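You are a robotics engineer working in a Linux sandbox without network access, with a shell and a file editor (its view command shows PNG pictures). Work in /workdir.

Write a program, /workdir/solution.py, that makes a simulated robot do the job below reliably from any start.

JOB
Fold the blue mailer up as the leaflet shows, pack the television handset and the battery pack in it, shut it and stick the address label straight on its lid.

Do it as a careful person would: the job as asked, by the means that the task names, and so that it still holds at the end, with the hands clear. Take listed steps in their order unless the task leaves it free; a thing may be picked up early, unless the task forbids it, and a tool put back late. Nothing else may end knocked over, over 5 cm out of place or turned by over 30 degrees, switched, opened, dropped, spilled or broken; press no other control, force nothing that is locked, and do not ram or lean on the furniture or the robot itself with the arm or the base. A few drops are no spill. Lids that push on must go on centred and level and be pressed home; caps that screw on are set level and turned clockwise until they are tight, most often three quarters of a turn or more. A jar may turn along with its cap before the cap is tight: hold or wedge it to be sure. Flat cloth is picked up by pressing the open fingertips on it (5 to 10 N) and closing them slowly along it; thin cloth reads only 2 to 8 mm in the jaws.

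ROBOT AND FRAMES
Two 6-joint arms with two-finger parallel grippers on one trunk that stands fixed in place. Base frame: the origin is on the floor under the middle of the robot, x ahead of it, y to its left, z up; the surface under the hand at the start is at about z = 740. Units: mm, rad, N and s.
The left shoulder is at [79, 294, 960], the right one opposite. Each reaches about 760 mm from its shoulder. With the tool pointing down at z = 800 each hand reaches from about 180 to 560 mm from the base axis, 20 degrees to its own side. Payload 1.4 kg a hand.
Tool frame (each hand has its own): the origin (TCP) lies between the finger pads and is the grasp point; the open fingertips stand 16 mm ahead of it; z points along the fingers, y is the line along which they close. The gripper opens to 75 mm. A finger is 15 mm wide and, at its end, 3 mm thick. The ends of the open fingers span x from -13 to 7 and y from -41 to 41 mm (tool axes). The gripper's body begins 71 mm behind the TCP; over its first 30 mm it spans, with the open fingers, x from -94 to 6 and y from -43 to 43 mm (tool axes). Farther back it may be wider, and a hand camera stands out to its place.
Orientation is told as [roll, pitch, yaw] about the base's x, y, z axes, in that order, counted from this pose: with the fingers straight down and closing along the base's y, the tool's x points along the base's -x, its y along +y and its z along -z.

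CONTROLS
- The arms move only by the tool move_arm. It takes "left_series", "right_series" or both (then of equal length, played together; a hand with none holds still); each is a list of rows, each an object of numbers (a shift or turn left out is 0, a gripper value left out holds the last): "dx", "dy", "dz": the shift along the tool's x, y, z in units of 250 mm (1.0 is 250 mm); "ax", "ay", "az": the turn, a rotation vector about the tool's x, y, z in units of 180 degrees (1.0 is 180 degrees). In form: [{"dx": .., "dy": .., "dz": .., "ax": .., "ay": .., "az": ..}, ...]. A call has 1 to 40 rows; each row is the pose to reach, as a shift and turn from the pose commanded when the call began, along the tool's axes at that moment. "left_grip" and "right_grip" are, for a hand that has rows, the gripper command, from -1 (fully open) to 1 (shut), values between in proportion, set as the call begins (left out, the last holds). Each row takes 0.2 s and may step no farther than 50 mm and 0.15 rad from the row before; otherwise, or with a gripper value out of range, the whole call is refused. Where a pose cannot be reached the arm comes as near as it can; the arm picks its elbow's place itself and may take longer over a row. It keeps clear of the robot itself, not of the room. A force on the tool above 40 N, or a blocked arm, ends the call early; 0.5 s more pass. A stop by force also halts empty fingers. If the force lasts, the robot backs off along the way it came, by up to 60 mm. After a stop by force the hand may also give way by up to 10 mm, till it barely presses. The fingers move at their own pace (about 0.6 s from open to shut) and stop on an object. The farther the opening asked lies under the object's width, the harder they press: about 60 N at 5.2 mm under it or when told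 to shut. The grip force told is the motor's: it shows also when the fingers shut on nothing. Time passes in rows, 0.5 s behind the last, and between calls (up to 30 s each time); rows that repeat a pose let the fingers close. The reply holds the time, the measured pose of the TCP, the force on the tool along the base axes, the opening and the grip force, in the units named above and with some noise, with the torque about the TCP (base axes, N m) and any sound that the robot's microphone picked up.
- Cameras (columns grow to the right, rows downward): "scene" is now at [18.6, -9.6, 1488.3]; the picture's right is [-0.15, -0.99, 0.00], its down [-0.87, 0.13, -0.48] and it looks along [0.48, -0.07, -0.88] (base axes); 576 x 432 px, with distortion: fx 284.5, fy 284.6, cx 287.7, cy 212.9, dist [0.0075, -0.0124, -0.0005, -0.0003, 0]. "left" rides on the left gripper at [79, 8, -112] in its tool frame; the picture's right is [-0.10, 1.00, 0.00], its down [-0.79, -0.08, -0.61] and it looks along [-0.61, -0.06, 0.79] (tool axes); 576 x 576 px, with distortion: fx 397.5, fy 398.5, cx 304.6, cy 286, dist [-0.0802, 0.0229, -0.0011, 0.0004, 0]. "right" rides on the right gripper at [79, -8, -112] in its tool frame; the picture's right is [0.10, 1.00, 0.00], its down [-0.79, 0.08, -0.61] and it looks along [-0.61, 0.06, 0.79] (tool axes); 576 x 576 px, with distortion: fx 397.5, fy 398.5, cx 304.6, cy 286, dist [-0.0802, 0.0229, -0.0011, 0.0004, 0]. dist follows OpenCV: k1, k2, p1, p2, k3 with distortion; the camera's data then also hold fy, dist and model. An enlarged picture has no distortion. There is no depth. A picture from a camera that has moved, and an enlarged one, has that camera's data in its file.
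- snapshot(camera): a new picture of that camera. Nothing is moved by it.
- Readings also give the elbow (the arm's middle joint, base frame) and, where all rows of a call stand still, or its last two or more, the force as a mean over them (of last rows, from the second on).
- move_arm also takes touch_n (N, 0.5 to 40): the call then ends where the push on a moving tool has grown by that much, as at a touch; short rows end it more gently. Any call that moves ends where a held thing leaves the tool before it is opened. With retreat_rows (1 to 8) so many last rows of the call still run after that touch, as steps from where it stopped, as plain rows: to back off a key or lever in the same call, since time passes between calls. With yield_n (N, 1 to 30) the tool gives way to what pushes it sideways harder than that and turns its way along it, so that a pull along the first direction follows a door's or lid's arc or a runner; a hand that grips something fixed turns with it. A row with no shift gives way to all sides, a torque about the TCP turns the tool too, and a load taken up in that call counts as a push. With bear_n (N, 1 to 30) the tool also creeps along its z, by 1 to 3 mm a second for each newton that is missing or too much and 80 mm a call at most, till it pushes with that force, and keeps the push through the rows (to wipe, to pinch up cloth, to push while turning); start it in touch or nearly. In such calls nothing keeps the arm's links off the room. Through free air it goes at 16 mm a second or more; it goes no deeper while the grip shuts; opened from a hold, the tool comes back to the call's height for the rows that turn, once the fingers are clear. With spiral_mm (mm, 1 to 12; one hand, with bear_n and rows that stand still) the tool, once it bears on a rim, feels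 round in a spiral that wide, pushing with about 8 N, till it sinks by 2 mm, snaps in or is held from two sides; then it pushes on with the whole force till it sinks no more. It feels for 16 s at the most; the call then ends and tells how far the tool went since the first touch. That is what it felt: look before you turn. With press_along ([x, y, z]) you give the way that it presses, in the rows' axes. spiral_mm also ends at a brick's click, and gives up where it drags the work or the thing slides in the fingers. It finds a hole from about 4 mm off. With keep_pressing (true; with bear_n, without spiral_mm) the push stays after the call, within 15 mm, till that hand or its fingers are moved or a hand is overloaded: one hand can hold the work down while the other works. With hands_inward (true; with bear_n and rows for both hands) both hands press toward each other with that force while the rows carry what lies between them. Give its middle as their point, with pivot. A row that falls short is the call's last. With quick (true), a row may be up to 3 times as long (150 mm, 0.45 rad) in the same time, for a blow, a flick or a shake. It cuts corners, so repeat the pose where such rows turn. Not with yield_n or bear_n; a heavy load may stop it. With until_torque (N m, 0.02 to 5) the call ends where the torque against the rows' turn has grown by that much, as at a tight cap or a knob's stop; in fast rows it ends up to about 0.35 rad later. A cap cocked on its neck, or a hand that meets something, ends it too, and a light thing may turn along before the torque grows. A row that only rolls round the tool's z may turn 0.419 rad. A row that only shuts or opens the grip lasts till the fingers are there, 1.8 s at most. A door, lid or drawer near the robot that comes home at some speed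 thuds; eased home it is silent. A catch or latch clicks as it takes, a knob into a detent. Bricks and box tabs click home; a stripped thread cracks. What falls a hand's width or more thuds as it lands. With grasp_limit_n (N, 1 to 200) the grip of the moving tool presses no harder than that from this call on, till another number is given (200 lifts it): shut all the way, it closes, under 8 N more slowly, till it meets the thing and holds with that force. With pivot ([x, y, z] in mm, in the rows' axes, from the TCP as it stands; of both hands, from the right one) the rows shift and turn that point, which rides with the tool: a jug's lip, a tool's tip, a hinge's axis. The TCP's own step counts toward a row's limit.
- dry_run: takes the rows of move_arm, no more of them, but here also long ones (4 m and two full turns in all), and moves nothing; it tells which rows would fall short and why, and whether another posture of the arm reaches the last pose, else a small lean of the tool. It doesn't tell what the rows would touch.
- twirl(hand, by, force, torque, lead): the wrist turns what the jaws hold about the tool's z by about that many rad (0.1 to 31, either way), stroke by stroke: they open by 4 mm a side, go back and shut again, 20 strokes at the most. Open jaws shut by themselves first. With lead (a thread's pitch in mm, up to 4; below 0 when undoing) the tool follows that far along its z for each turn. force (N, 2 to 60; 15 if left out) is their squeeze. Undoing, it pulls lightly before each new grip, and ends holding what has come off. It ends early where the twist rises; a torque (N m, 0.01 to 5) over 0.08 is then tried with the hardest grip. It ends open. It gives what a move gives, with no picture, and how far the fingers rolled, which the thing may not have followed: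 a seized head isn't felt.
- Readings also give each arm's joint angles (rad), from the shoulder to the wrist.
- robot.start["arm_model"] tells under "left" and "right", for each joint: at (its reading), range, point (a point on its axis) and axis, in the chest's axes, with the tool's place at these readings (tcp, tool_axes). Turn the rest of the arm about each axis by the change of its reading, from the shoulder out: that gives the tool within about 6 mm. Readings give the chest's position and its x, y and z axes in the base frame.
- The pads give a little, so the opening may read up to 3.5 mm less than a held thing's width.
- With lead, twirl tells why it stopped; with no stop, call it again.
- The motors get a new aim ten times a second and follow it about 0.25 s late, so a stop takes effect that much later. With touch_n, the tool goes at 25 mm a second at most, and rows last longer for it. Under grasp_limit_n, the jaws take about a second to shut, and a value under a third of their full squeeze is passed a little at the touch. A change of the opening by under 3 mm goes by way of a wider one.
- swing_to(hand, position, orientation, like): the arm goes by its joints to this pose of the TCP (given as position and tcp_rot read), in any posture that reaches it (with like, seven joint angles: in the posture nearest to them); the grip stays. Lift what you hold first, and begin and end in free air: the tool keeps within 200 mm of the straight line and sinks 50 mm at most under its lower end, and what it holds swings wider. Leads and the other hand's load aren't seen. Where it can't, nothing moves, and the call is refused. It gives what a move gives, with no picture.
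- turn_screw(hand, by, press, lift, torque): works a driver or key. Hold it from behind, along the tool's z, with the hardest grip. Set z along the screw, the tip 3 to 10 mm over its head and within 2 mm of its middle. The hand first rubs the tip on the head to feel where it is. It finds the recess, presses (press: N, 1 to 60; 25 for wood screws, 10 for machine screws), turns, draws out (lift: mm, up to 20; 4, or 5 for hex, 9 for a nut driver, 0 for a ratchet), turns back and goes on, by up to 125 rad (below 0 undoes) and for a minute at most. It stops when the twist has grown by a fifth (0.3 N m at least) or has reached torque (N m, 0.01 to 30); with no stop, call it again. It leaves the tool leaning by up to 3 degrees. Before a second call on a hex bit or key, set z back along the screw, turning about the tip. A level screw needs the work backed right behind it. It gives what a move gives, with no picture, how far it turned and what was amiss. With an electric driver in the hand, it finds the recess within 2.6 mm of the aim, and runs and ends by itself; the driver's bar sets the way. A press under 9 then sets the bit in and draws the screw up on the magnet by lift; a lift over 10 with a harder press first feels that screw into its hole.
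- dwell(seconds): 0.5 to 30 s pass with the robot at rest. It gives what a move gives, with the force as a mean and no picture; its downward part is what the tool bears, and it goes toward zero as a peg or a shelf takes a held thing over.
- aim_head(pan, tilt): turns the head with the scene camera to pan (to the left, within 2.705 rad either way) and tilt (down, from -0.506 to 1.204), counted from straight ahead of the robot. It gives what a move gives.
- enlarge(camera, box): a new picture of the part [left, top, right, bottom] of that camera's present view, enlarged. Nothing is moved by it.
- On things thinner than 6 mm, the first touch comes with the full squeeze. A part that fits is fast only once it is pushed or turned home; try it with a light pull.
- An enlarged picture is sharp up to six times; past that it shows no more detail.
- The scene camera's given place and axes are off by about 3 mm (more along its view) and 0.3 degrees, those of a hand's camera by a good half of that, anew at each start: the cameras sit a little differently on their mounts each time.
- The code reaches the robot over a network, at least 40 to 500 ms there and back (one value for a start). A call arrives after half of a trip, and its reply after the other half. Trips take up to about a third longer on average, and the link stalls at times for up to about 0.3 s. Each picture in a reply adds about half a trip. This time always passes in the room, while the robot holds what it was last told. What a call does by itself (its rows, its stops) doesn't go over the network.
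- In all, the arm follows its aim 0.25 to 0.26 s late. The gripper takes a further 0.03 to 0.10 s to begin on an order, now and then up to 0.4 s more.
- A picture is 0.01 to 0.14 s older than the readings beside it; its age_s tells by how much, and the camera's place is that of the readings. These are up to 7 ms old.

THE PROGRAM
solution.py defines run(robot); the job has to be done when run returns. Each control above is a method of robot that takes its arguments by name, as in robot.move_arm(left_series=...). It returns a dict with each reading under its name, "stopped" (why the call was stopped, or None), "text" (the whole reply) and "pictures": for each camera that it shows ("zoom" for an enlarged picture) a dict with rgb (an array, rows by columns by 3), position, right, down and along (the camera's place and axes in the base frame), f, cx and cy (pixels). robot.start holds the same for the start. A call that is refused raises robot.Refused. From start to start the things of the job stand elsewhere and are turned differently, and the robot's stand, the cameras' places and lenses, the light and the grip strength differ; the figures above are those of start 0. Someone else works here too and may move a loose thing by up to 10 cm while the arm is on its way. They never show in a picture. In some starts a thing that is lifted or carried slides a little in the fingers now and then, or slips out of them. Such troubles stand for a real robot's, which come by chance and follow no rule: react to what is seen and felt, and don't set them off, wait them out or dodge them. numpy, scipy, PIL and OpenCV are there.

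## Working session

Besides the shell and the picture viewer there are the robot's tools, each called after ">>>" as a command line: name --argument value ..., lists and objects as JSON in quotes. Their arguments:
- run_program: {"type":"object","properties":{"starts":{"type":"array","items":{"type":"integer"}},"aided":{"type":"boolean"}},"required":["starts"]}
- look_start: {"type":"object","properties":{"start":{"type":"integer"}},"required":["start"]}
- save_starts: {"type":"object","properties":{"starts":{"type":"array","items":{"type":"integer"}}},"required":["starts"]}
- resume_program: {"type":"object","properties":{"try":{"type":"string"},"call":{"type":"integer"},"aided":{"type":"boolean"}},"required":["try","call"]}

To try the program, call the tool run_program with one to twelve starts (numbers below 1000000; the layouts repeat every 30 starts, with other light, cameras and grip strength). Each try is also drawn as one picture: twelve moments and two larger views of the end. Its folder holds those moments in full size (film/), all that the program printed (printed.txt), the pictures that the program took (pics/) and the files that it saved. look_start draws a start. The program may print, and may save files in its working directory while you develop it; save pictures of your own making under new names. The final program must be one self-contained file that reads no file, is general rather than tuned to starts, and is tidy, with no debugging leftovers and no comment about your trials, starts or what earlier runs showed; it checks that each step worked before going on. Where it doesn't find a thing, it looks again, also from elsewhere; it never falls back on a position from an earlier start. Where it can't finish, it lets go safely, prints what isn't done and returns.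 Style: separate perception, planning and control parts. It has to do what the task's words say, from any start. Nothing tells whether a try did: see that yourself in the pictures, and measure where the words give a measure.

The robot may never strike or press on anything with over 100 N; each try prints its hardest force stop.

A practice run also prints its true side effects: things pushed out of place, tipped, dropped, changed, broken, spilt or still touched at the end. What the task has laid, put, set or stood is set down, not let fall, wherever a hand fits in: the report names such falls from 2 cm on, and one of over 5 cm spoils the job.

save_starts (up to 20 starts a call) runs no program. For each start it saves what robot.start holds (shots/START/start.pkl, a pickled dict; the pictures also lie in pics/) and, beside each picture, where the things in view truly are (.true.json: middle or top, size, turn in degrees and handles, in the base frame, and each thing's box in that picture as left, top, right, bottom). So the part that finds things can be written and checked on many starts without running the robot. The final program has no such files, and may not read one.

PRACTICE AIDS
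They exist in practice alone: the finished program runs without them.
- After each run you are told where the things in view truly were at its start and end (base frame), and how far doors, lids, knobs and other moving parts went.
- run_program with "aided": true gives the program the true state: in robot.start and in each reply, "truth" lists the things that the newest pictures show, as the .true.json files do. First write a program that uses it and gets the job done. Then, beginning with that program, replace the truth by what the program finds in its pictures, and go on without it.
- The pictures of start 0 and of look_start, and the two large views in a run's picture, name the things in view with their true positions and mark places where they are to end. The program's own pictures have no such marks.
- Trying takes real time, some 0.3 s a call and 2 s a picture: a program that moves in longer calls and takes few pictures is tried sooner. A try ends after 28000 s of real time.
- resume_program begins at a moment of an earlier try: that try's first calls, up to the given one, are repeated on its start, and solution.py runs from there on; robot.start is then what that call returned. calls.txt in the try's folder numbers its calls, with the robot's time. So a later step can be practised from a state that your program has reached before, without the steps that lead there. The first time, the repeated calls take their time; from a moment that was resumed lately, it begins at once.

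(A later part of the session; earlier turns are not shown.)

```bash
cd /workdir && cat src/d_control.py src/e_job.py
```

```text
# ======================================================================================
# Control: the two hands
# ======================================================================================

STIFFNESS = vec(80, 80, 80, 10, 10, 10) * 1000      # of the joints, N mm / rad
FRICTION = vec(350, 1050, 950, 70, 70, 70)          # of the joints, N mm

TRUNK = vec(153, 851)                               # front and top of the trunk's plate
HULL = np.array([(87, 0, -122, 32), (0, 0, 0, 26), (0, 0, -40, 45), (-44, 0, -110, 50),
                 (-44, 0, -166, 50)] + [(x, y, -80, 29) for x in (-81, -5) for y in (-50, 50)])

Row = namedtuple("Row", "tcp axes goal drift way")


def apart(a, b):
    """Distance and angle (rad) between two poses."""
    return np.linalg.norm(a.tcp - b.tcp), np.linalg.norm(rotvec(a.axes.T @ b.axes))


def blend(a, b, share):
    """A row part of the way from one row to the next."""
    twist = rotvec(a.axes.T @ b.axes)
    return b._replace(tcp=a.tcp + (b.tcp - a.tcp) * share, axes=a.axes @ rotation(twist * share))


def trunk_gap(tcp, axes):
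    """The room between the trunk and balls that enclose the hand."""
    out = (tcp + HULL[:, :3] @ axes.T)[:, ::2] - TRUNK
    return (np.linalg.norm(out.clip(0), axis=1) + out.max(1).clip(None, 0) - HULL[:, 3]).min()


class Hand:
    """One arm: what it reads, how far off that reading is, and what it was last told."""

    def __init__(self, side, start):
        self.side, self.name = side, HAND_NAME[side]
        self.arm = Arm(start["arm_model"][self.name], vec(*start["chest position"]))
        self.offset = np.zeros(6)
        self.sag = np.zeros(6)
        self.astray = False
        self.read(start)
        self.resync()

    def read(self, reply):
        self.read_tcp = vec(*reply[self.name + "_position"])
        self.read_axes = (Rotation.from_euler("xyz", reply[self.name + "_tcp_rot"]).as_matrix()
                          @ TOOL_DOWN)
        joints = vec(*reply[self.name + "_joint angles"])[Arm.MOVING]
        self.joints = self.arm.solve(self.read_tcp, self.read_axes, joints)[0]
        self.force = vec(*reply[self.name + "_wrist_force"])
        self.gap = reply[self.name + "_finger_gap"]

    def pose(self):
        return self.arm.pose(self.joints + self.offset)

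    def point(self, at=TIP):
        tcp, axes = self.pose()
        return tcp + axes @ at

    @property
    def way(self):
        return self.told.way

    def resync(self):
        """After a stop the arm's aim is where it stands."""
        way = Way(self.point(), self.pose()[1])
        self.told = Row(self.read_tcp, self.read_axes, self.joints, np.zeros(6), way)

    def fall_short(self, rows, short):
        """A call ended between two rows: the arm's aim is known only roughly."""
        share = np.clip(1 - short / max(apart(*rows)[0], 0.1), 0, 1)
        self.told, self.astray = blend(*rows, share), True

    def recalibrate(self, offset):
        self.offset = offset
        tcp, axes = self.arm.pose(self.told.goal + offset)
        self.told = self.told._replace(way=Way(tcp + axes @ TIP, axes))

    def learn_sag(self):
        self.sag = np.clip(self.sag + 0.6 * (self.told.goal - self.joints), -0.03, 0.03)

    def plan(self, ways):
        """Commands that make the soft joints follow the ways and push as they say."""
        goal, drift, rows = self.told.goal, self.told.drift, []
        low, high = self.arm.low + 0.02, self.arm.high - 0.02
        for way in ways:
            true, error = self.arm.solve(way.tcp, way.axes, goal + self.offset)
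            if error > 6:
                raise Setback(f"the {self.name} hand does not reach {way.point.round()}")
            drift = np.clip(drift + (true - self.offset - goal) / 0.004, -1, 1)
            goal = true - self.offset
            torque = self.arm.jacobian(true, way.at)[:3].T @ way.force + FRICTION * drift
            command = goal + self.sag + torque / STIFFNESS
            rows.append(Row(*self.arm.pose(np.clip(command, low, high)), goal, drift, way))
        return rows

    def series(self, rows):
        tcp, axes = self.told.tcp, self.told.axes
        steps = [np.r_[axes.T @ (row.tcp - tcp) / 250, rotvec(axes.T @ row.axes) / np.pi]
                 for row in rows]
        return [dict(zip(("dx", "dy", "dz", "ax", "ay", "az"), step.tolist())) for step in steps]


class Body:
    """Moves both hands along ways given in the base frame."""

    def __init__(self, robot):
        self.robot = robot
        self.hands = {side: Hand(side, robot.start) for side in SIDES}
        self.sounds = ""

    def call(self, name, **arguments):
        reply = getattr(self.robot, name)(**arguments)
        if "left_position" in reply:
            for hand in self.hands.values():
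                hand.read(reply)
            self.sounds += reply["text"]
        trace(self, name, reply)  # DEV
        return reply

    def wait(self, seconds):
        self.call("dwell", seconds=seconds)

    def go(self, ways, gaps=None, step=30.0, free=False, **options):
        """Play the ways of one or both hands together; `free` says that they end in free air."""
        gaps = gaps or {}
        ways = {**{side: [self.hands[side].way] for side in gaps}, **ways}
        rows = self._rows(self._interpolated(ways, step))
        check_rows(self, rows)  # DEV
        grips = {HAND_NAME[side] + "_grip": 1 - 2 * gap / OPEN for side, gap in gaps.items()}
        for first in range(0, len(next(iter(rows.values()))), 40):
            part = {side: rows[side][first:first + 40] for side in rows}
            series = {HAND_NAME[s] + "_series": self.hands[s].series(part[s]) for s in part}
            before = {side: self.hands[side].told for side in part}
            reply = self.call("move_arm", **series, **grips, **options)
            for side in part:
                self.hands[side].told = part[side][-1]
            if reply["stopped"]:
                for hand in self.hands.values():
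                    hand.resync()
                raise Setback(f"the move was stopped: {reply['stopped']}")
            short = re.search(r"out of reach.*?\(row (\d+):.*?short by ([\d.]+) mm", reply["text"])
            if short:
                index = int(short[1]) - 1
                for side in part:
                    self.hands[side].fall_short(([before[side]] + part[side])[index:index + 2],
                                                float(short[2]))
                if first + index < len(rows[side]) - 3:
                    raise Setback("a hand could not follow its way")
        if free:
            for side in rows:
                self.settle(self.hands[side])

    def settle(self, hand):
        """In free air: restore the arm's aim if a row fell short, else learn how it sags."""
        if hand.astray:
            angles = Rotation.from_matrix(hand.told.axes @ TOOL_DOWN).as_euler("xyz")
            try:
                self.call("swing_to", hand=hand.name, position=hand.told.tcp.tolist(),
                          orientation=angles.tolist(), like=np.insert(hand.joints, 2, 0).tolist())
            except self.robot.Refused as refusal:
                raise Setback(f"the {hand.name} hand does not reach its place") from refusal
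            hand.astray = False
        else:
            hand.learn_sag()

    def _interpolated(self, ways, step):
        legs = max(map(len, ways.values()))
        tracks = {side: [self.hands[side].way] + track + track[-1:] * (legs - len(track))
                  for side, track in ways.items()}
        fine = {side: [] for side in ways}
        for leg in range(legs):
            pairs = {side: track[leg:leg + 2] for side, track in tracks.items()}
            count = 1
            for a, b in pairs.values():
                shift, angle = apart(a, b)
                count = max(count, b.rows if b is not a else 1, shift / step, angle / 0.12,
                            np.linalg.norm(a.force - b.force) / 5)
            count = int(np.ceil(count))
            for side, (a, b) in pairs.items():
                fine[side] += [a.toward(b, (i + 1) / count) for i in range(count)]
        return fine

    def _rows(self, ways):
        plans = {side: self.hands[side].plan(track) for side, track in ways.items()}
        rows = {side: [self.hands[side].told] for side in plans}
        for targets in zip(*plans.values()):
            strides = [apart(rows[side][-1], row) for side, row in zip(plans, targets)]
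            count = int(np.ceil(max(max(shift / 48, angle / 0.145, 1) for shift, angle in strides)))
            for side, row in zip(plans, targets):
                last = rows[side][-1]
                rows[side] += [blend(last, row, (i + 1) / count) for i in range(count)]
        return {side: track[1:] + track[-1:] for side, track in rows.items()}


class Eyes:
    """Takes pictures, with the cameras' poses corrected."""

    def __init__(self, body):
        self.body = body
        pictures = body.robot.start["pictures"]
        self.calibration = Calibration(body.hands, pictures)
        self.overview = Picture(pictures["scene"])

    def scene(self, points=None):
        """The head's view, enlarged to the given points."""
        if points is None:
            data = self.body.call("snapshot", camera="scene")["pictures"]["scene"]
            self.overview = Picture(data)
        else:
            pixels, size = self.overview.project(points), self.overview.size
            low = np.clip(pixels.min(0) - 10, 0, size - 40)
            high = np.clip(pixels.max(0) + 10, low + 40, size)
            box = np.r_[low, high].round().astype(int).tolist()
            data = self.body.call("enlarge", camera="scene", box=box)["pictures"]["zoom"]
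        return self.calibration.picture(Calibration.SCENE, data)

    def hand(self, side):
        name = HAND_NAME[side]
        return self.calibration.picture(side, self.body.call("snapshot", camera=name)["pictures"][name])


# ======================================================================================
# The job
# ======================================================================================

class Job:
    def __init__(self, robot):
        self.body = Body(robot)
        self.hands = self.body.hands
        self.go = self.body.go
        self.eyes = Eyes(self.body)
        self.mailer = None

    # ---- moves that all steps share ----

    @staticmethod
    def parking(side):
        return Way(vec(250, -330 * side, 985), TOOL_DOWN)

    def park(self, sides=SIDES, gaps=None):
        self.go({side: [self.parking(side)] for side in sides}, gaps, step=45, free=True)

    def withdraw(self):
        """Take both hands to where their cameras see the whole mailer."""
        self.go({side: [watching(self.mailer, side)] for side in SIDES}, step=45, free=True)

    def overhead(self, side, way, height=110.0):
        """A way above another one, drawn in toward the shoulder to stay within reach."""
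        rise = max(TABLE + height - way.point[2], 0)
        inward = unit((self.parking(side).point - way.point) * (1, 1, 0))
        return way.moved(UP * rise + inward * max(rise - 60, 0) * 0.6)

    def reach(self, ways, gaps=None):
        """Bring hands from above to ways that lie in free air."""
        tracks = {side: [self.overhead(side, way), self.overhead(side, way, 75), way]
                  for side, way in ways.items()}
        self.go(tracks, gaps, step=45, free=True)

    def bear(self, ways, force=None):
        """Set the fingers down softly from just above their ways and press."""
        self.go({side: [way.moved(UP * 3, rows=2), way.moved(force=-UP * 2, rows=4),
                        way.moved(force=-UP * 4, rows=2), way.moved(force=-UP * force) if force else way]
                 for side, way in ways.items()})

    def lift_off(self, sides, height=50.0):
        """Take the load off the fingers where they stand, and raise them."""
        tracks = {}
        for side in sides:
            way = self.hands[side].way
            way = replace(way, point=self.hands[side].point(way.at))
            tracks[side] = [way.moved(force=UP * way.force[2] / 2), way.moved(UP * 4, rows=2),
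                            way.moved(UP * height)]
        self.go(tracks)

    def crease(self, side):
        """Hold a fold, easing the push as the crease gives."""
        way = self.hands[side].way
        self.go({side: [way.moved(force=0.84 * way.force, rows=30)]})
        self.body.wait(6)

    def pry(self, side, name, edge, axes, holder, wanted):
        """Raise a panel that lies flat, stroke by stroke, until it rests at the wanted slope."""
        inward = self.mailer.place.axes @ np.cross(PANELS[name].axis, UP)

        def outside():
            return prying(self.mailer, name, edge, 0, axes, 0, 0).moved(-11 * inward - UP)

        self.reach({side: outside().moved(UP * 14), -side: holder.moved(UP * 14)},
                   dict.fromkeys(SIDES, 0))
        self.bear({-side: holder})
        for _ in range(6):
            self.bear({side: outside()}, 4)
            self.stroke(side, name, edge, axes, inward)
            self.look()
            if self.mailer.slope(name, edge) >= wanted:
                return
        raise Setback("an edge of the card keeps slipping off the finger")

    def stroke(self, side, name, edge, axes, inward):
        """Press a finger on a panel's edge, raise that by friction, and let it sink back."""
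        rest = self.mailer.slope(name, edge)
        thrust, top = (7.5, 36) if rest < 4 else (5.5, 64)
        top += 12 * (name[0] == "inner")

        def way(angle, rows=2):
            overlap = lever_of(name, edge) * sin(rest)
            return replace(prying(self.mailer, name, edge, angle, axes, thrust, overlap), rows=rows)

        self.go({side: [way(rest).moved(force=way(rest).force + 2 * inward - 3 * UP, rows=6)]})
        self.go({side: [way(rest, 4)] + [way(angle) for angle in between(rest, top, 6)]})
        self.go({side: [way(top * 0.7).moved(-4 * inward), way(rest).moved(-14 * inward + 12 * UP)]})

    def take_edge(self, side, way, gap=0.0):
        """Come from outside and below the edge to a way that pushes on it."""
        ahead = unit(way.force * (1, 1, 0))
        self.go({side: [way.moved(ahead * -14)]}, {side: gap}, free=True)
        self.go({side: [way.moved(force=ahead * np.linalg.norm(way.force), rows=4), replace(way, rows=2)]})

    # ---- finding the blank and calibrating the hands ----

    def find_blank(self):
        """The flat blank's place and the picture that shows it."""
        coarse = match_blank(self.eyes.scene())
        if coarse is None:
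            raise Setback("the flat blank is not in view")
        picture = self.eyes.scene(coarse.world(RIM_POINTS))
        place = fit_blank(picture, coarse)
        if place is None:
            raise Setback("the blank's outline does not fit")
        self.mailer = Mailer(place, dict.fromkeys(PANELS, 0.0))
        DEV["place"] = place  # DEV
        return picture

    def calibrate(self, stations):
        pictures, place = [], self.mailer.place
        for ways in stations:
            self.go({side: [way] for side, way in ways.items()}, step=45, free=True)
            pictures += [(side, self.eyes.hand(side)) for side in ways]
        self.park()
        pictures.append((Calibration.SCENE, self.eyes.scene(place.world(RIM_POINTS))))
        after = fit_blank(pictures[-1][1], place)
        if after is None or after.distance(place) > 3 or abs(after.yaw - place.yaw) > 1:
            raise Setback("the blank was moved during the calibration")
        calibration = self.eyes.calibration
        counts = calibration.learn(after, pictures)
        self.mailer.place = Place(*calibration.places[-1])
        if min(counts[side] for side in SIDES) < 2:
            raise Setback("a hand's camera did not see enough of the blank")
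```

```bash
cd /workdir && cat src/f_walls.py dev/r2.py dev/aided.py dev/dev.py
```

```text
    # ---- sliding the blank ----

    def slide(self, path, points):
        """Press both hands on the card and take it through the places of a path."""
        tracks = {}
        for side, point in points.items():
            spots = [place.world(point) for place in path]
            drags = [6 * step / max(np.linalg.norm(step), 8) for step in np.diff(spots, axis=0)]
            tracks[side] = [Way(spot, dragging(side, spot), drag - 10 * UP)
                            for spot, drag in zip(spots, [np.zeros(3)] + drags)]
        self.reach({side: track[0].moved(UP * 14) for side, track in tracks.items()},
                   dict.fromkeys(SIDES, 0))
        self.bear({side: track[0] for side, track in tracks.items()}, 10)
        self.go({side: track[1:] for side, track in tracks.items()}, step=18)
        for _ in range(2):
            lags = {side: (track[-1].point - self.hands[side].point()) * (1, 1, 0)
                    for side, track in tracks.items()}
            if max(map(np.linalg.norm, lags.values())) < 5:
                break
            self.go({side: [self.hands[side].way.moved(0.8 * lag, self.hands[side].way.force, 2)]
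                     for side, lag in lags.items()})
        self.lift_off(SIDES)

    def square_up(self, goal, hindrance):
        """Slide and turn the flat blank to the place where it is folded."""
        for _ in range(8):
            place = self.mailer.place
            if place.distance(goal) < 12 and abs(wrap(place.yaw - goal.yaw)) < 4:
                return
            path = route(place, goal, *hindrance)
            beyond = [abs(p.yaw - place.yaw) > 52 for p in path] + [True]
            path = path[:beyond.index(True)]
            self.slide(path, drag_points(path))
            self.park()
            self.find_blank()
        raise Setback("the blank does not follow the hands")

    # ---- the back wall ----

    def open_wing(self):
        holder = self.mailer.way((-70, 170, CARD), tool(-V, 22, unit(V + U)), -UP * 15)
        self.pry(RIGHT, ("wing", RIGHT), (138.5, 177), turn(V, -4) @ tool(-V, 6, V), holder, 12)
        self.lift_off(SIDES)

    def grip_wing(self, holder):
        """Hold the base down with the left hand and take the right wing in the other."""
        mailer, gap = self.mailer, 42
        grip = on_wing(mailer, mailer.angles["back"], mailer.angles["lid"], 0)
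        if mailer.angles["back"] < 15:
            lower = TIP - vec(0, gap / 2 + 3, 0)
            ways = [replace(grip, point=mailer.place.world(point), at=lower)
                    for point in ((160, 155, 45), (156, 178, 12), (152, 178, 3), (118, 178, 3))]
        else:
            ways = [grip.moved(-back * grip.axes @ UP) for back in (48, 0)]
        self.reach({LEFT: holder.moved(UP * 14), RIGHT: ways[0]}, {RIGHT: gap, LEFT: 0})
        self.bear({LEFT: holder}, 16)
        self.go({RIGHT: ways[1:]}, step=10)
        self.go({RIGHT: [grip.moved(rows=5)]}, {RIGHT: 0})

    def release_wing(self, wall, lid):
        """Let the creases spring back to about the given angles, and draw the fingers off."""
        free = on_wing(self.mailer, wall, lid, 0)
        self.go({RIGHT: [free]}, step=15)
        self.go({}, {RIGHT: 30})
        self.go({RIGHT: [free.moved(-50 * free.axes @ UP)]})
        self.lift_off(SIDES)

    def raise_lid(self):
        """Fold the back wall far enough for the lid to stay off the table."""
        mailer = self.mailer
        self.grip_wing(mailer.way((15, -22, CARD), tool(-U, 14, heading(30))))
        self.go({RIGHT: [on_wing(mailer, wall, min(80 - wall, 0))
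                        for wall in between(mailer.angles["back"], 96)]}, step=15)
        self.body.wait(5)
        self.go({RIGHT: [on_wing(mailer, 75, 0, 0.5)]}, step=15)
        self.release_wing(49, -2)

    def fold_back_wall(self):
        """Take the wall over by the lid's wing; the lid stays upright and so bends back."""
        mailer = self.mailer
        rest, lid = mailer.angles["back"], mailer.angles["lid"]
        self.grip_wing(mailer.way((15, -32, CARD), tool(-U, 22, heading(50))))
        self.go({LEFT: [self.hands[LEFT].way.moved(force=mailer.place.axes @ V * 3 - UP * 18)],
                 RIGHT: [on_wing(mailer, wall, np.interp(wall, (80, WALL_STOP), (lid, -62)))
                        for wall in between(rest, WALL_STOP + 2)]}, step=15)
        self.crease(RIGHT)
        self.go({RIGHT: [on_wing(mailer, 112, -48, 0.4)]}, step=15)
        self.release_wing(86, -33)

    def shift_to(self, goal):
        """Slide the blank, whose side walls still lie flat, a short way."""
        place = self.mailer.place
        goal = replace(goal, yaw=place.yaw + wrap(goal.yaw - place.yaw))
        self.slide([place, goal], {side: vec(128 * side, -12, CARD) for side in SIDES})

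    # ---- the front wall and the ears ----

    def fold_front_wall(self):
        mailer = self.mailer
        holder = mailer.way((36, 11, CARD), tool(heading(-22), 26, -U), (0, -1, -18))
        self.pry(LEFT, "front", FRONT_EDGE, turn(U, -3) @ tool(heading(145)), holder, 17)
        rest = self.mailer.angles["front"]
        self.take_edge(LEFT, behind_front_wall(mailer, rest))
        self.go({LEFT: [behind_front_wall(mailer, a) for a in between(rest, WALL_STOP, 10)]}, step=15)
        self.crease(LEFT)
        self.go({LEFT: [behind_front_wall(mailer, *way) for way in ((112, 0.4), (80, 0), (60, 0))]},
                step=15)
        self.lift_off(SIDES, 70)

    def fold_ears(self, side, walls):
        mailer = self.mailer
        holder = holding(mailer, -side)
        self.reach({-side: holder.moved(UP * 14), side: watching(mailer, side)}, dict.fromkeys(SIDES, 0))
        self.bear({-side: holder}, 16)
        for wall in walls:
            rest = mailer.angles[wall + " ear", side]
            self.reach({side: behind_ear(mailer, wall, side, rest, 0, 10)})
            self.go({side: [behind_ear(mailer, wall, side, a) for a in between(rest, 146)]}, step=12)
            self.crease(side)
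            self.go({side: [behind_ear(mailer, wall, side, a, 0) for a in (125, 100, 75)]}, step=15)
            self.lift_off([side], 45)
        self.lift_off([-side], 70)
        self.withdraw()

    # ---- the side walls ----

    def roll_side_wall(self, side):
        mailer, gap = self.mailer, 52
        holder = holding(mailer, -side).moved(force=mailer.place.axes @ vec(3 * side, 0, -16))
        axes = turn(V, -4 * side) @ tool(-V, 4, V)
        self.pry(side, ("inner", side), vec(side * 224.5, 0), axes, holder, 17)
        rest = [self.mailer.angles[name, side] for name in ("outer", "top", "inner")]
        self.take_edge(side, rolling(self.mailer, side, rest[0], rest[1], gap), gap)
        self.go({side: [rolling(self.mailer, side, *angles, gap) for angles in ROLL[:6]]}, step=12)
        DEV.get("hook", lambda *_: 0)("over")  # DEV
        tool_axes = tool(-V, 4, V)
        for width, height in ((52, 56), (48, 44), (40, 34), (28, 27), (16, 24)):
            way = mailer.way((side * (102 - width / 2), -5, height), tool_axes, -UP * 3, rows=2)
            self.go({side: [way]}, {side: width})
        DEV.get("hook", lambda *_: 0)("near")  # DEV
        way = mailer.way((side * 95, -5, 24), tool_axes, rows=6)
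        self.go({side: [way]}, {side: 6})
        DEV.get("hook", lambda *_: 0)("pinched")  # DEV
        self.go({}, {side: 45})
        self.lift_off(SIDES, 70)
@guarded
def run(robot):
    DEV['quiet']=('scene','hand','park','checkpoint','lift_off','bear','watch','calibrate','reach')
    j=restore(robot,'040','flat')
    j.open_wing(); shot(j,'wing')
    j.raise_lid()
    if watch(j,'lid0',False)['back']<35: return
    j.shift_to(WORK_PLACE)
    watch(j,'lid')
    j.fold_back_wall()
    if watch(j,'back')['back']<70: return
    j.fold_front_wall()
    if watch(j,'front')['front']<70: return
    for s in (LEFT,RIGHT): j.fold_ears(s,('front','back'))
    A=watch(j,'ears')
    if min(A[w+' ear',s] for w in('front','back') for s in SIDES)<70: return
    DEV['hook']=lambda tag: shot(j,tag,(RIGHT,LEFT))
    j.roll_side_wall(LEFT); watch(j,'sideL')
def aided_look(self, camera='scene'):
    if type(self.body.robot).__name__ == 'Sim':
        self.body.call('snapshot', camera=camera); self.mailer = Mailer(true_place(), true_angles()); DEV['place'] = self.mailer.place
    else: shot(self)
Job.look = aided_look
def shot(j,tag='',cams=()):
    p=j.mailer.place; n0=DEV['n']; j.eyes.scene(p.world([(u,v,w) for u in(-140,140) for v in(60,200) for w in(40,170)])); j.eyes.scene(p.world([(u,v,w) for u in(-240,240) for v in(-120,230) for w in(0,150)]))
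    for s in cams: j.eyes.hand(s)
    t=true_place(); b=j.bias; j.mailer=Mailer(Place(t.x+b[0],t.y+b[1],t.yaw+b[2]),true_angles()); DEV['place']=j.mailer.place; DEV['age']=DEV['n']-n0; log('##',tag,truth_text()); DEV['age']=0
def watch(j,tag,ck=True):
    j.go({s:[watching(j.mailer,s)] for s in SIDES},step=45,free=True); shot(j,tag,SIDES)
    DEV.setdefault('data',[]).append((tag,DEV['n'],deepcopy(DEV['truth']))); pickle.dump(DEV['data'],open('data.pkl','wb'))
    if ck: checkpoint(j,tag)
    return j.mailer.angles
from copy import deepcopy


# ---- development helpers (never part of the final file) ----
import os, pickle, time
np.set_printoptions(precision=1, suppress=True, linewidth=200)
TRUTHNAME = {'front': 'front wall', 'back': 'back wall', 'lid': 'lid', 'flap': 'tuck flap'}
SHORT = {'front': 'F', 'back': 'B', 'lid': 'L', 'flap': 'T'}
for s_, w_ in ((1, 'right'), (-1, 'left')):
    for k_, t_, a_ in (('front ear', 'front ear', 'fe'), ('back ear', 'back ear', 'be'), ('wing', 'lid wing', 'w'), ('outer', 'outer wall', 'o'), ('top', 'wall top', 't'), ('inner', 'inner wall', 'i')):
        TRUTHNAME[k_, s_] = w_ + ' ' + t_; SHORT[k_, s_] = w_[0].upper() + a_
DEV = {'n': 0, 'truth': {}, 'file': None, 'place': None, 'tag': '', 'echo': False}
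def log(*a):
    line = ' '.join(str(x) for x in a)
    if DEV['echo']: print(line); return
    if DEV['file'] is None: DEV['file'] = open('log.txt', 'w')
    DEV['file'].write(line + '\n'); DEV['file'].flush()
def take_truth(reply):
    for t in reply.get('truth') or []: DEV['truth'][t['name']] = dict(t, n=DEV['n'])
def true_angles():
    return {k: DEV['truth'].get('blue mailer ' + n, {'now': 0.0})['now'] for k, n in TRUTHNAME.items()}
def true_place(name='blue mailer'):
    t = DEV['truth'][name]; return Place(t['centre'][0], t['centre'][1], t['yaw'])
def angle_text(A): return ' '.join(f'{SHORT[k]}={a:.0f}' + '?' * (DEV['truth'].get('blue mailer ' + TRUTHNAME[k], {}).get('n', 0) < DEV['n'] - DEV.get('age', 0)) for k, a in A.items() if abs(a) > 1.5)
def truth_text():
    if 'blue mailer' not in DEV['truth']: return ''
    p = true_place(); return f"box({p.x:.0f},{p.y:.0f},{p.yaw:.0f},t{DEV['truth']['blue mailer'].get('tilt')}) " + angle_text(true_angles())
def trace(body, name, reply):
    import sys
    DEV['n'] += 1; take_truth(reply)
    f = sys._getframe(2); names = []
    while f and len(names) < 2:
        if f.f_code.co_name not in ('go', 'call', 'wait', '<lambda>', '<listcomp>', '<dictcomp>', 'move'): names.append(f.f_code.co_name)
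        f = f.f_back
    o = f"[{DEV['n']}] {'<'.join(names)}"
    if 'left_position' in reply:
        P = DEV['place'] or Place(0, 0, 0); o += f" t={reply['t']:.0f}"
        for h in body.hands.values():
            if np.linalg.norm(h.read_tcp - getattr(h, 'logged', 0)) > 1.5 or abs(h.gap - getattr(h, 'lgap', 0)) > 1.5:
                o += f" |{h.name[0]}{P.local(h.point()).round().astype(int)} F{(h.force @ P.axes).round().astype(int)} g{h.gap:.0f}"; h.logged = h.read_tcp; h.lgap = h.gap
        for line in reply['text'].split('\n'):
            if line and not line.startswith(('t:', 'left_', 'right_', 'chest', 'head', 'left joints', 'right joints', 'stops so far')): o += '\n      > ' + line[:200]
    quiet = DEV.get('quiet') and any(q in names[0] for q in DEV['quiet']) and '>' not in o
    if reply.get('truth') and not quiet:
        now = truth_text().split(); o += ' ' + ' '.join(x for x in now if x not in DEV.get('last', ()) and x[-1] != '?'); DEV['last'] = [x.rstrip('?') for x in now]
    if type(body.robot).__name__ == 'Sim': o += '   ' + body.robot.contacts()
    if not quiet: log(o.rstrip())
def guarded(f):
    def run(robot):
        import traceback
        t0 = time.time(); take_truth(robot.start)
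        try: f(robot)
        except Exception as e: log(traceback.format_exc()); print('EXC', repr(e)[:150])
        log('real time', round(time.time() - t0))
    return run
def enc(x, memo):
    t = type(x)
    if t.__name__ in ('Thing',): return ('@thing', x.name)
    if isinstance(x, tuple) and hasattr(x, '_fields'): return ('@nt', t.__name__, [enc(v, memo) for v in x])
    if t in (list, tuple): return t(enc(v, memo) for v in x)
    if t is dict: return ('@dict', [(enc(k, memo), enc(v, memo)) for k, v in x.items()])
    if globals().get(t.__name__) is t and hasattr(x, '__dict__'):
        if id(x) in memo: return ('@ref', id(x))
        memo[id(x)] = 1
        return ('@obj', t.__name__, id(x), {k: enc(v, memo) for k, v in vars(x).items() if k not in ('robot', 'go') and not (t.__name__ == 'Picture' and k in ('rgb', 'blue', 'green', 'light'))})
    return x
def dec(x, memo):
    if type(x) is tuple and x and isinstance(x[0], str):
        if x[0] == '@thing': return [t for t in (HANDSET, BATTERY, LABEL, FEEDER) if t.name == x[1]][0]
        if x[0] == '@nt': return globals()[x[1]](*[dec(v, memo) for v in x[2]])
        if x[0] == '@dict': return {dec(k, memo): dec(v, memo) for k, v in x[1]}
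        if x[0] == '@ref': return memo[x[1]]
        if x[0] == '@obj':
            o = memo[x[2]] = object.__new__(globals()[x[1]]); o.__dict__.update({k: dec(v, memo) for k, v in x[3].items()}); return o
    if type(x) in (list, tuple): return type(x)(dec(v, memo) for v in x)
    return x
def checkpoint(job, name):
    if type(job.body.robot).__name__ == 'Sim': return
    job.body.wait(0.5); job.body.sounds = ''
    pickle.dump((enc(job, {}), DEV['n'], DEV['truth']), open(f'ck_{name}.pkl', 'wb')); log(f"=== checkpoint {name} at call {DEV['n']}"); print('ck', name, DEV['n'])
def restore(robot, run, name):
    import glob
    x, DEV['n'], DEV['truth'] = pickle.load(open(glob.glob(f'/workdir/runs/{run}*/ck_{name}.pkl')[0], 'rb'))
    job = dec(x, {}); job.body.robot = robot; job.go = job.body.go; DEV['place'] = job.mailer.place; take_truth(robot.start)
    for h in job.hands.values():
        before = h.read_tcp; h.read(robot.start); log('restored', h.name, h.read_tcp - before)
    return job
BALLS=np.array([[93, 1, -121, 8], [89, 0, -35, 6], [-20, -16, -60, 17], [24, -106, -93, -6], [-44, -3, -216, 43], [-152, -44, -94, -6], [-114, 85, -103, -10], [-148, -5, -29, -31], [-118, -8, -197, 25], [-118, 0, -165, 32], [-80, -30, -28, 2], [18, 6, -155, 19], [-56, -27, -180, 14], [-173, -79, -72, -14], [-96, 16, -75, 8], [-32, 5, -176, 31], [-54, -4, -30, 10], [-88, -47, -76, 4]],float); BLINK=[5, 5, 5, 5, 5, 5, 5, 5, 4, 4, 5, 2, 4, 2, 5, 5, 5, 5]
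def link_frames(arm,q):
    total,shift,out=np.eye(3),np.zeros(3),[]
    for point,axis,angle in zip(arm.points,arm.axes,q-arm.home):
        step=rotation(axis*angle); shift=shift+total@(point-step@point); total=total@step
        M=np.eye(4); M[:3,:3]=total; M[:3,3]=shift; out.append(M)
    return np.array(out)
def balls(arm,q,cache={}):
    key=arm.points[0,1]>0
    if key not in cache:
        T=np.eye(4); T[:3,3],T[:3,:3]=arm.pose(np.zeros(6)); cache[key]=np.linalg.inv(link_frames(arm,np.zeros(6)))@T
    M=(link_frames(arm,q)@cache[key])[BLINK]; return np.einsum('kij,kj->ki',M[:,:3,:3],BALLS[:,:3])+M[:,:3,3]
def arms_gap(a,b):
    D=np.linalg.norm(a[:,None]-b[None],axis=2)-BALLS[:,3][:,None]-BALLS[:,3][None]; i,j=np.unravel_index(D.argmin(),D.shape)
    return D.min(),f'{BLINK[i]}{BALLS[i,:3].astype(int).tolist()}>{BLINK[j]}{BALLS[j,:3].astype(int).tolist()}'.replace(' ','')
def check_rows(body,rows):
    worst={}; q={s:h.arm.solve(h.told.tcp,h.told.axes,h.told.goal)[0] for s,h in body.hands.items()}
    for i in range(0,len(next(iter(rows.values())))):
        for s in rows:
            r=rows[s][i]; h=body.hands[s]; q[s]=h.arm.solve(r.tcp,r.axes,q[s])[0]
            for k,x in((h.name+' trunk',trunk_gap(r.tcp,r.axes)+8),(h.name+' joint',np.degrees(np.minimum(q[s]-h.arm.low,h.arm.high-q[s]).min())*4)):
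                if x<worst.get(k,(8,))[0]: worst[k]=(round(x),i)
        x,w=arms_gap(*(balls(body.hands[s].arm,q[s]) for s in(LEFT,RIGHT)))
        if x<worst.get('arms',(8,))[0]: worst['arms']=(round(x),i,w)
    if worst: log('   NEAR',worst)
```

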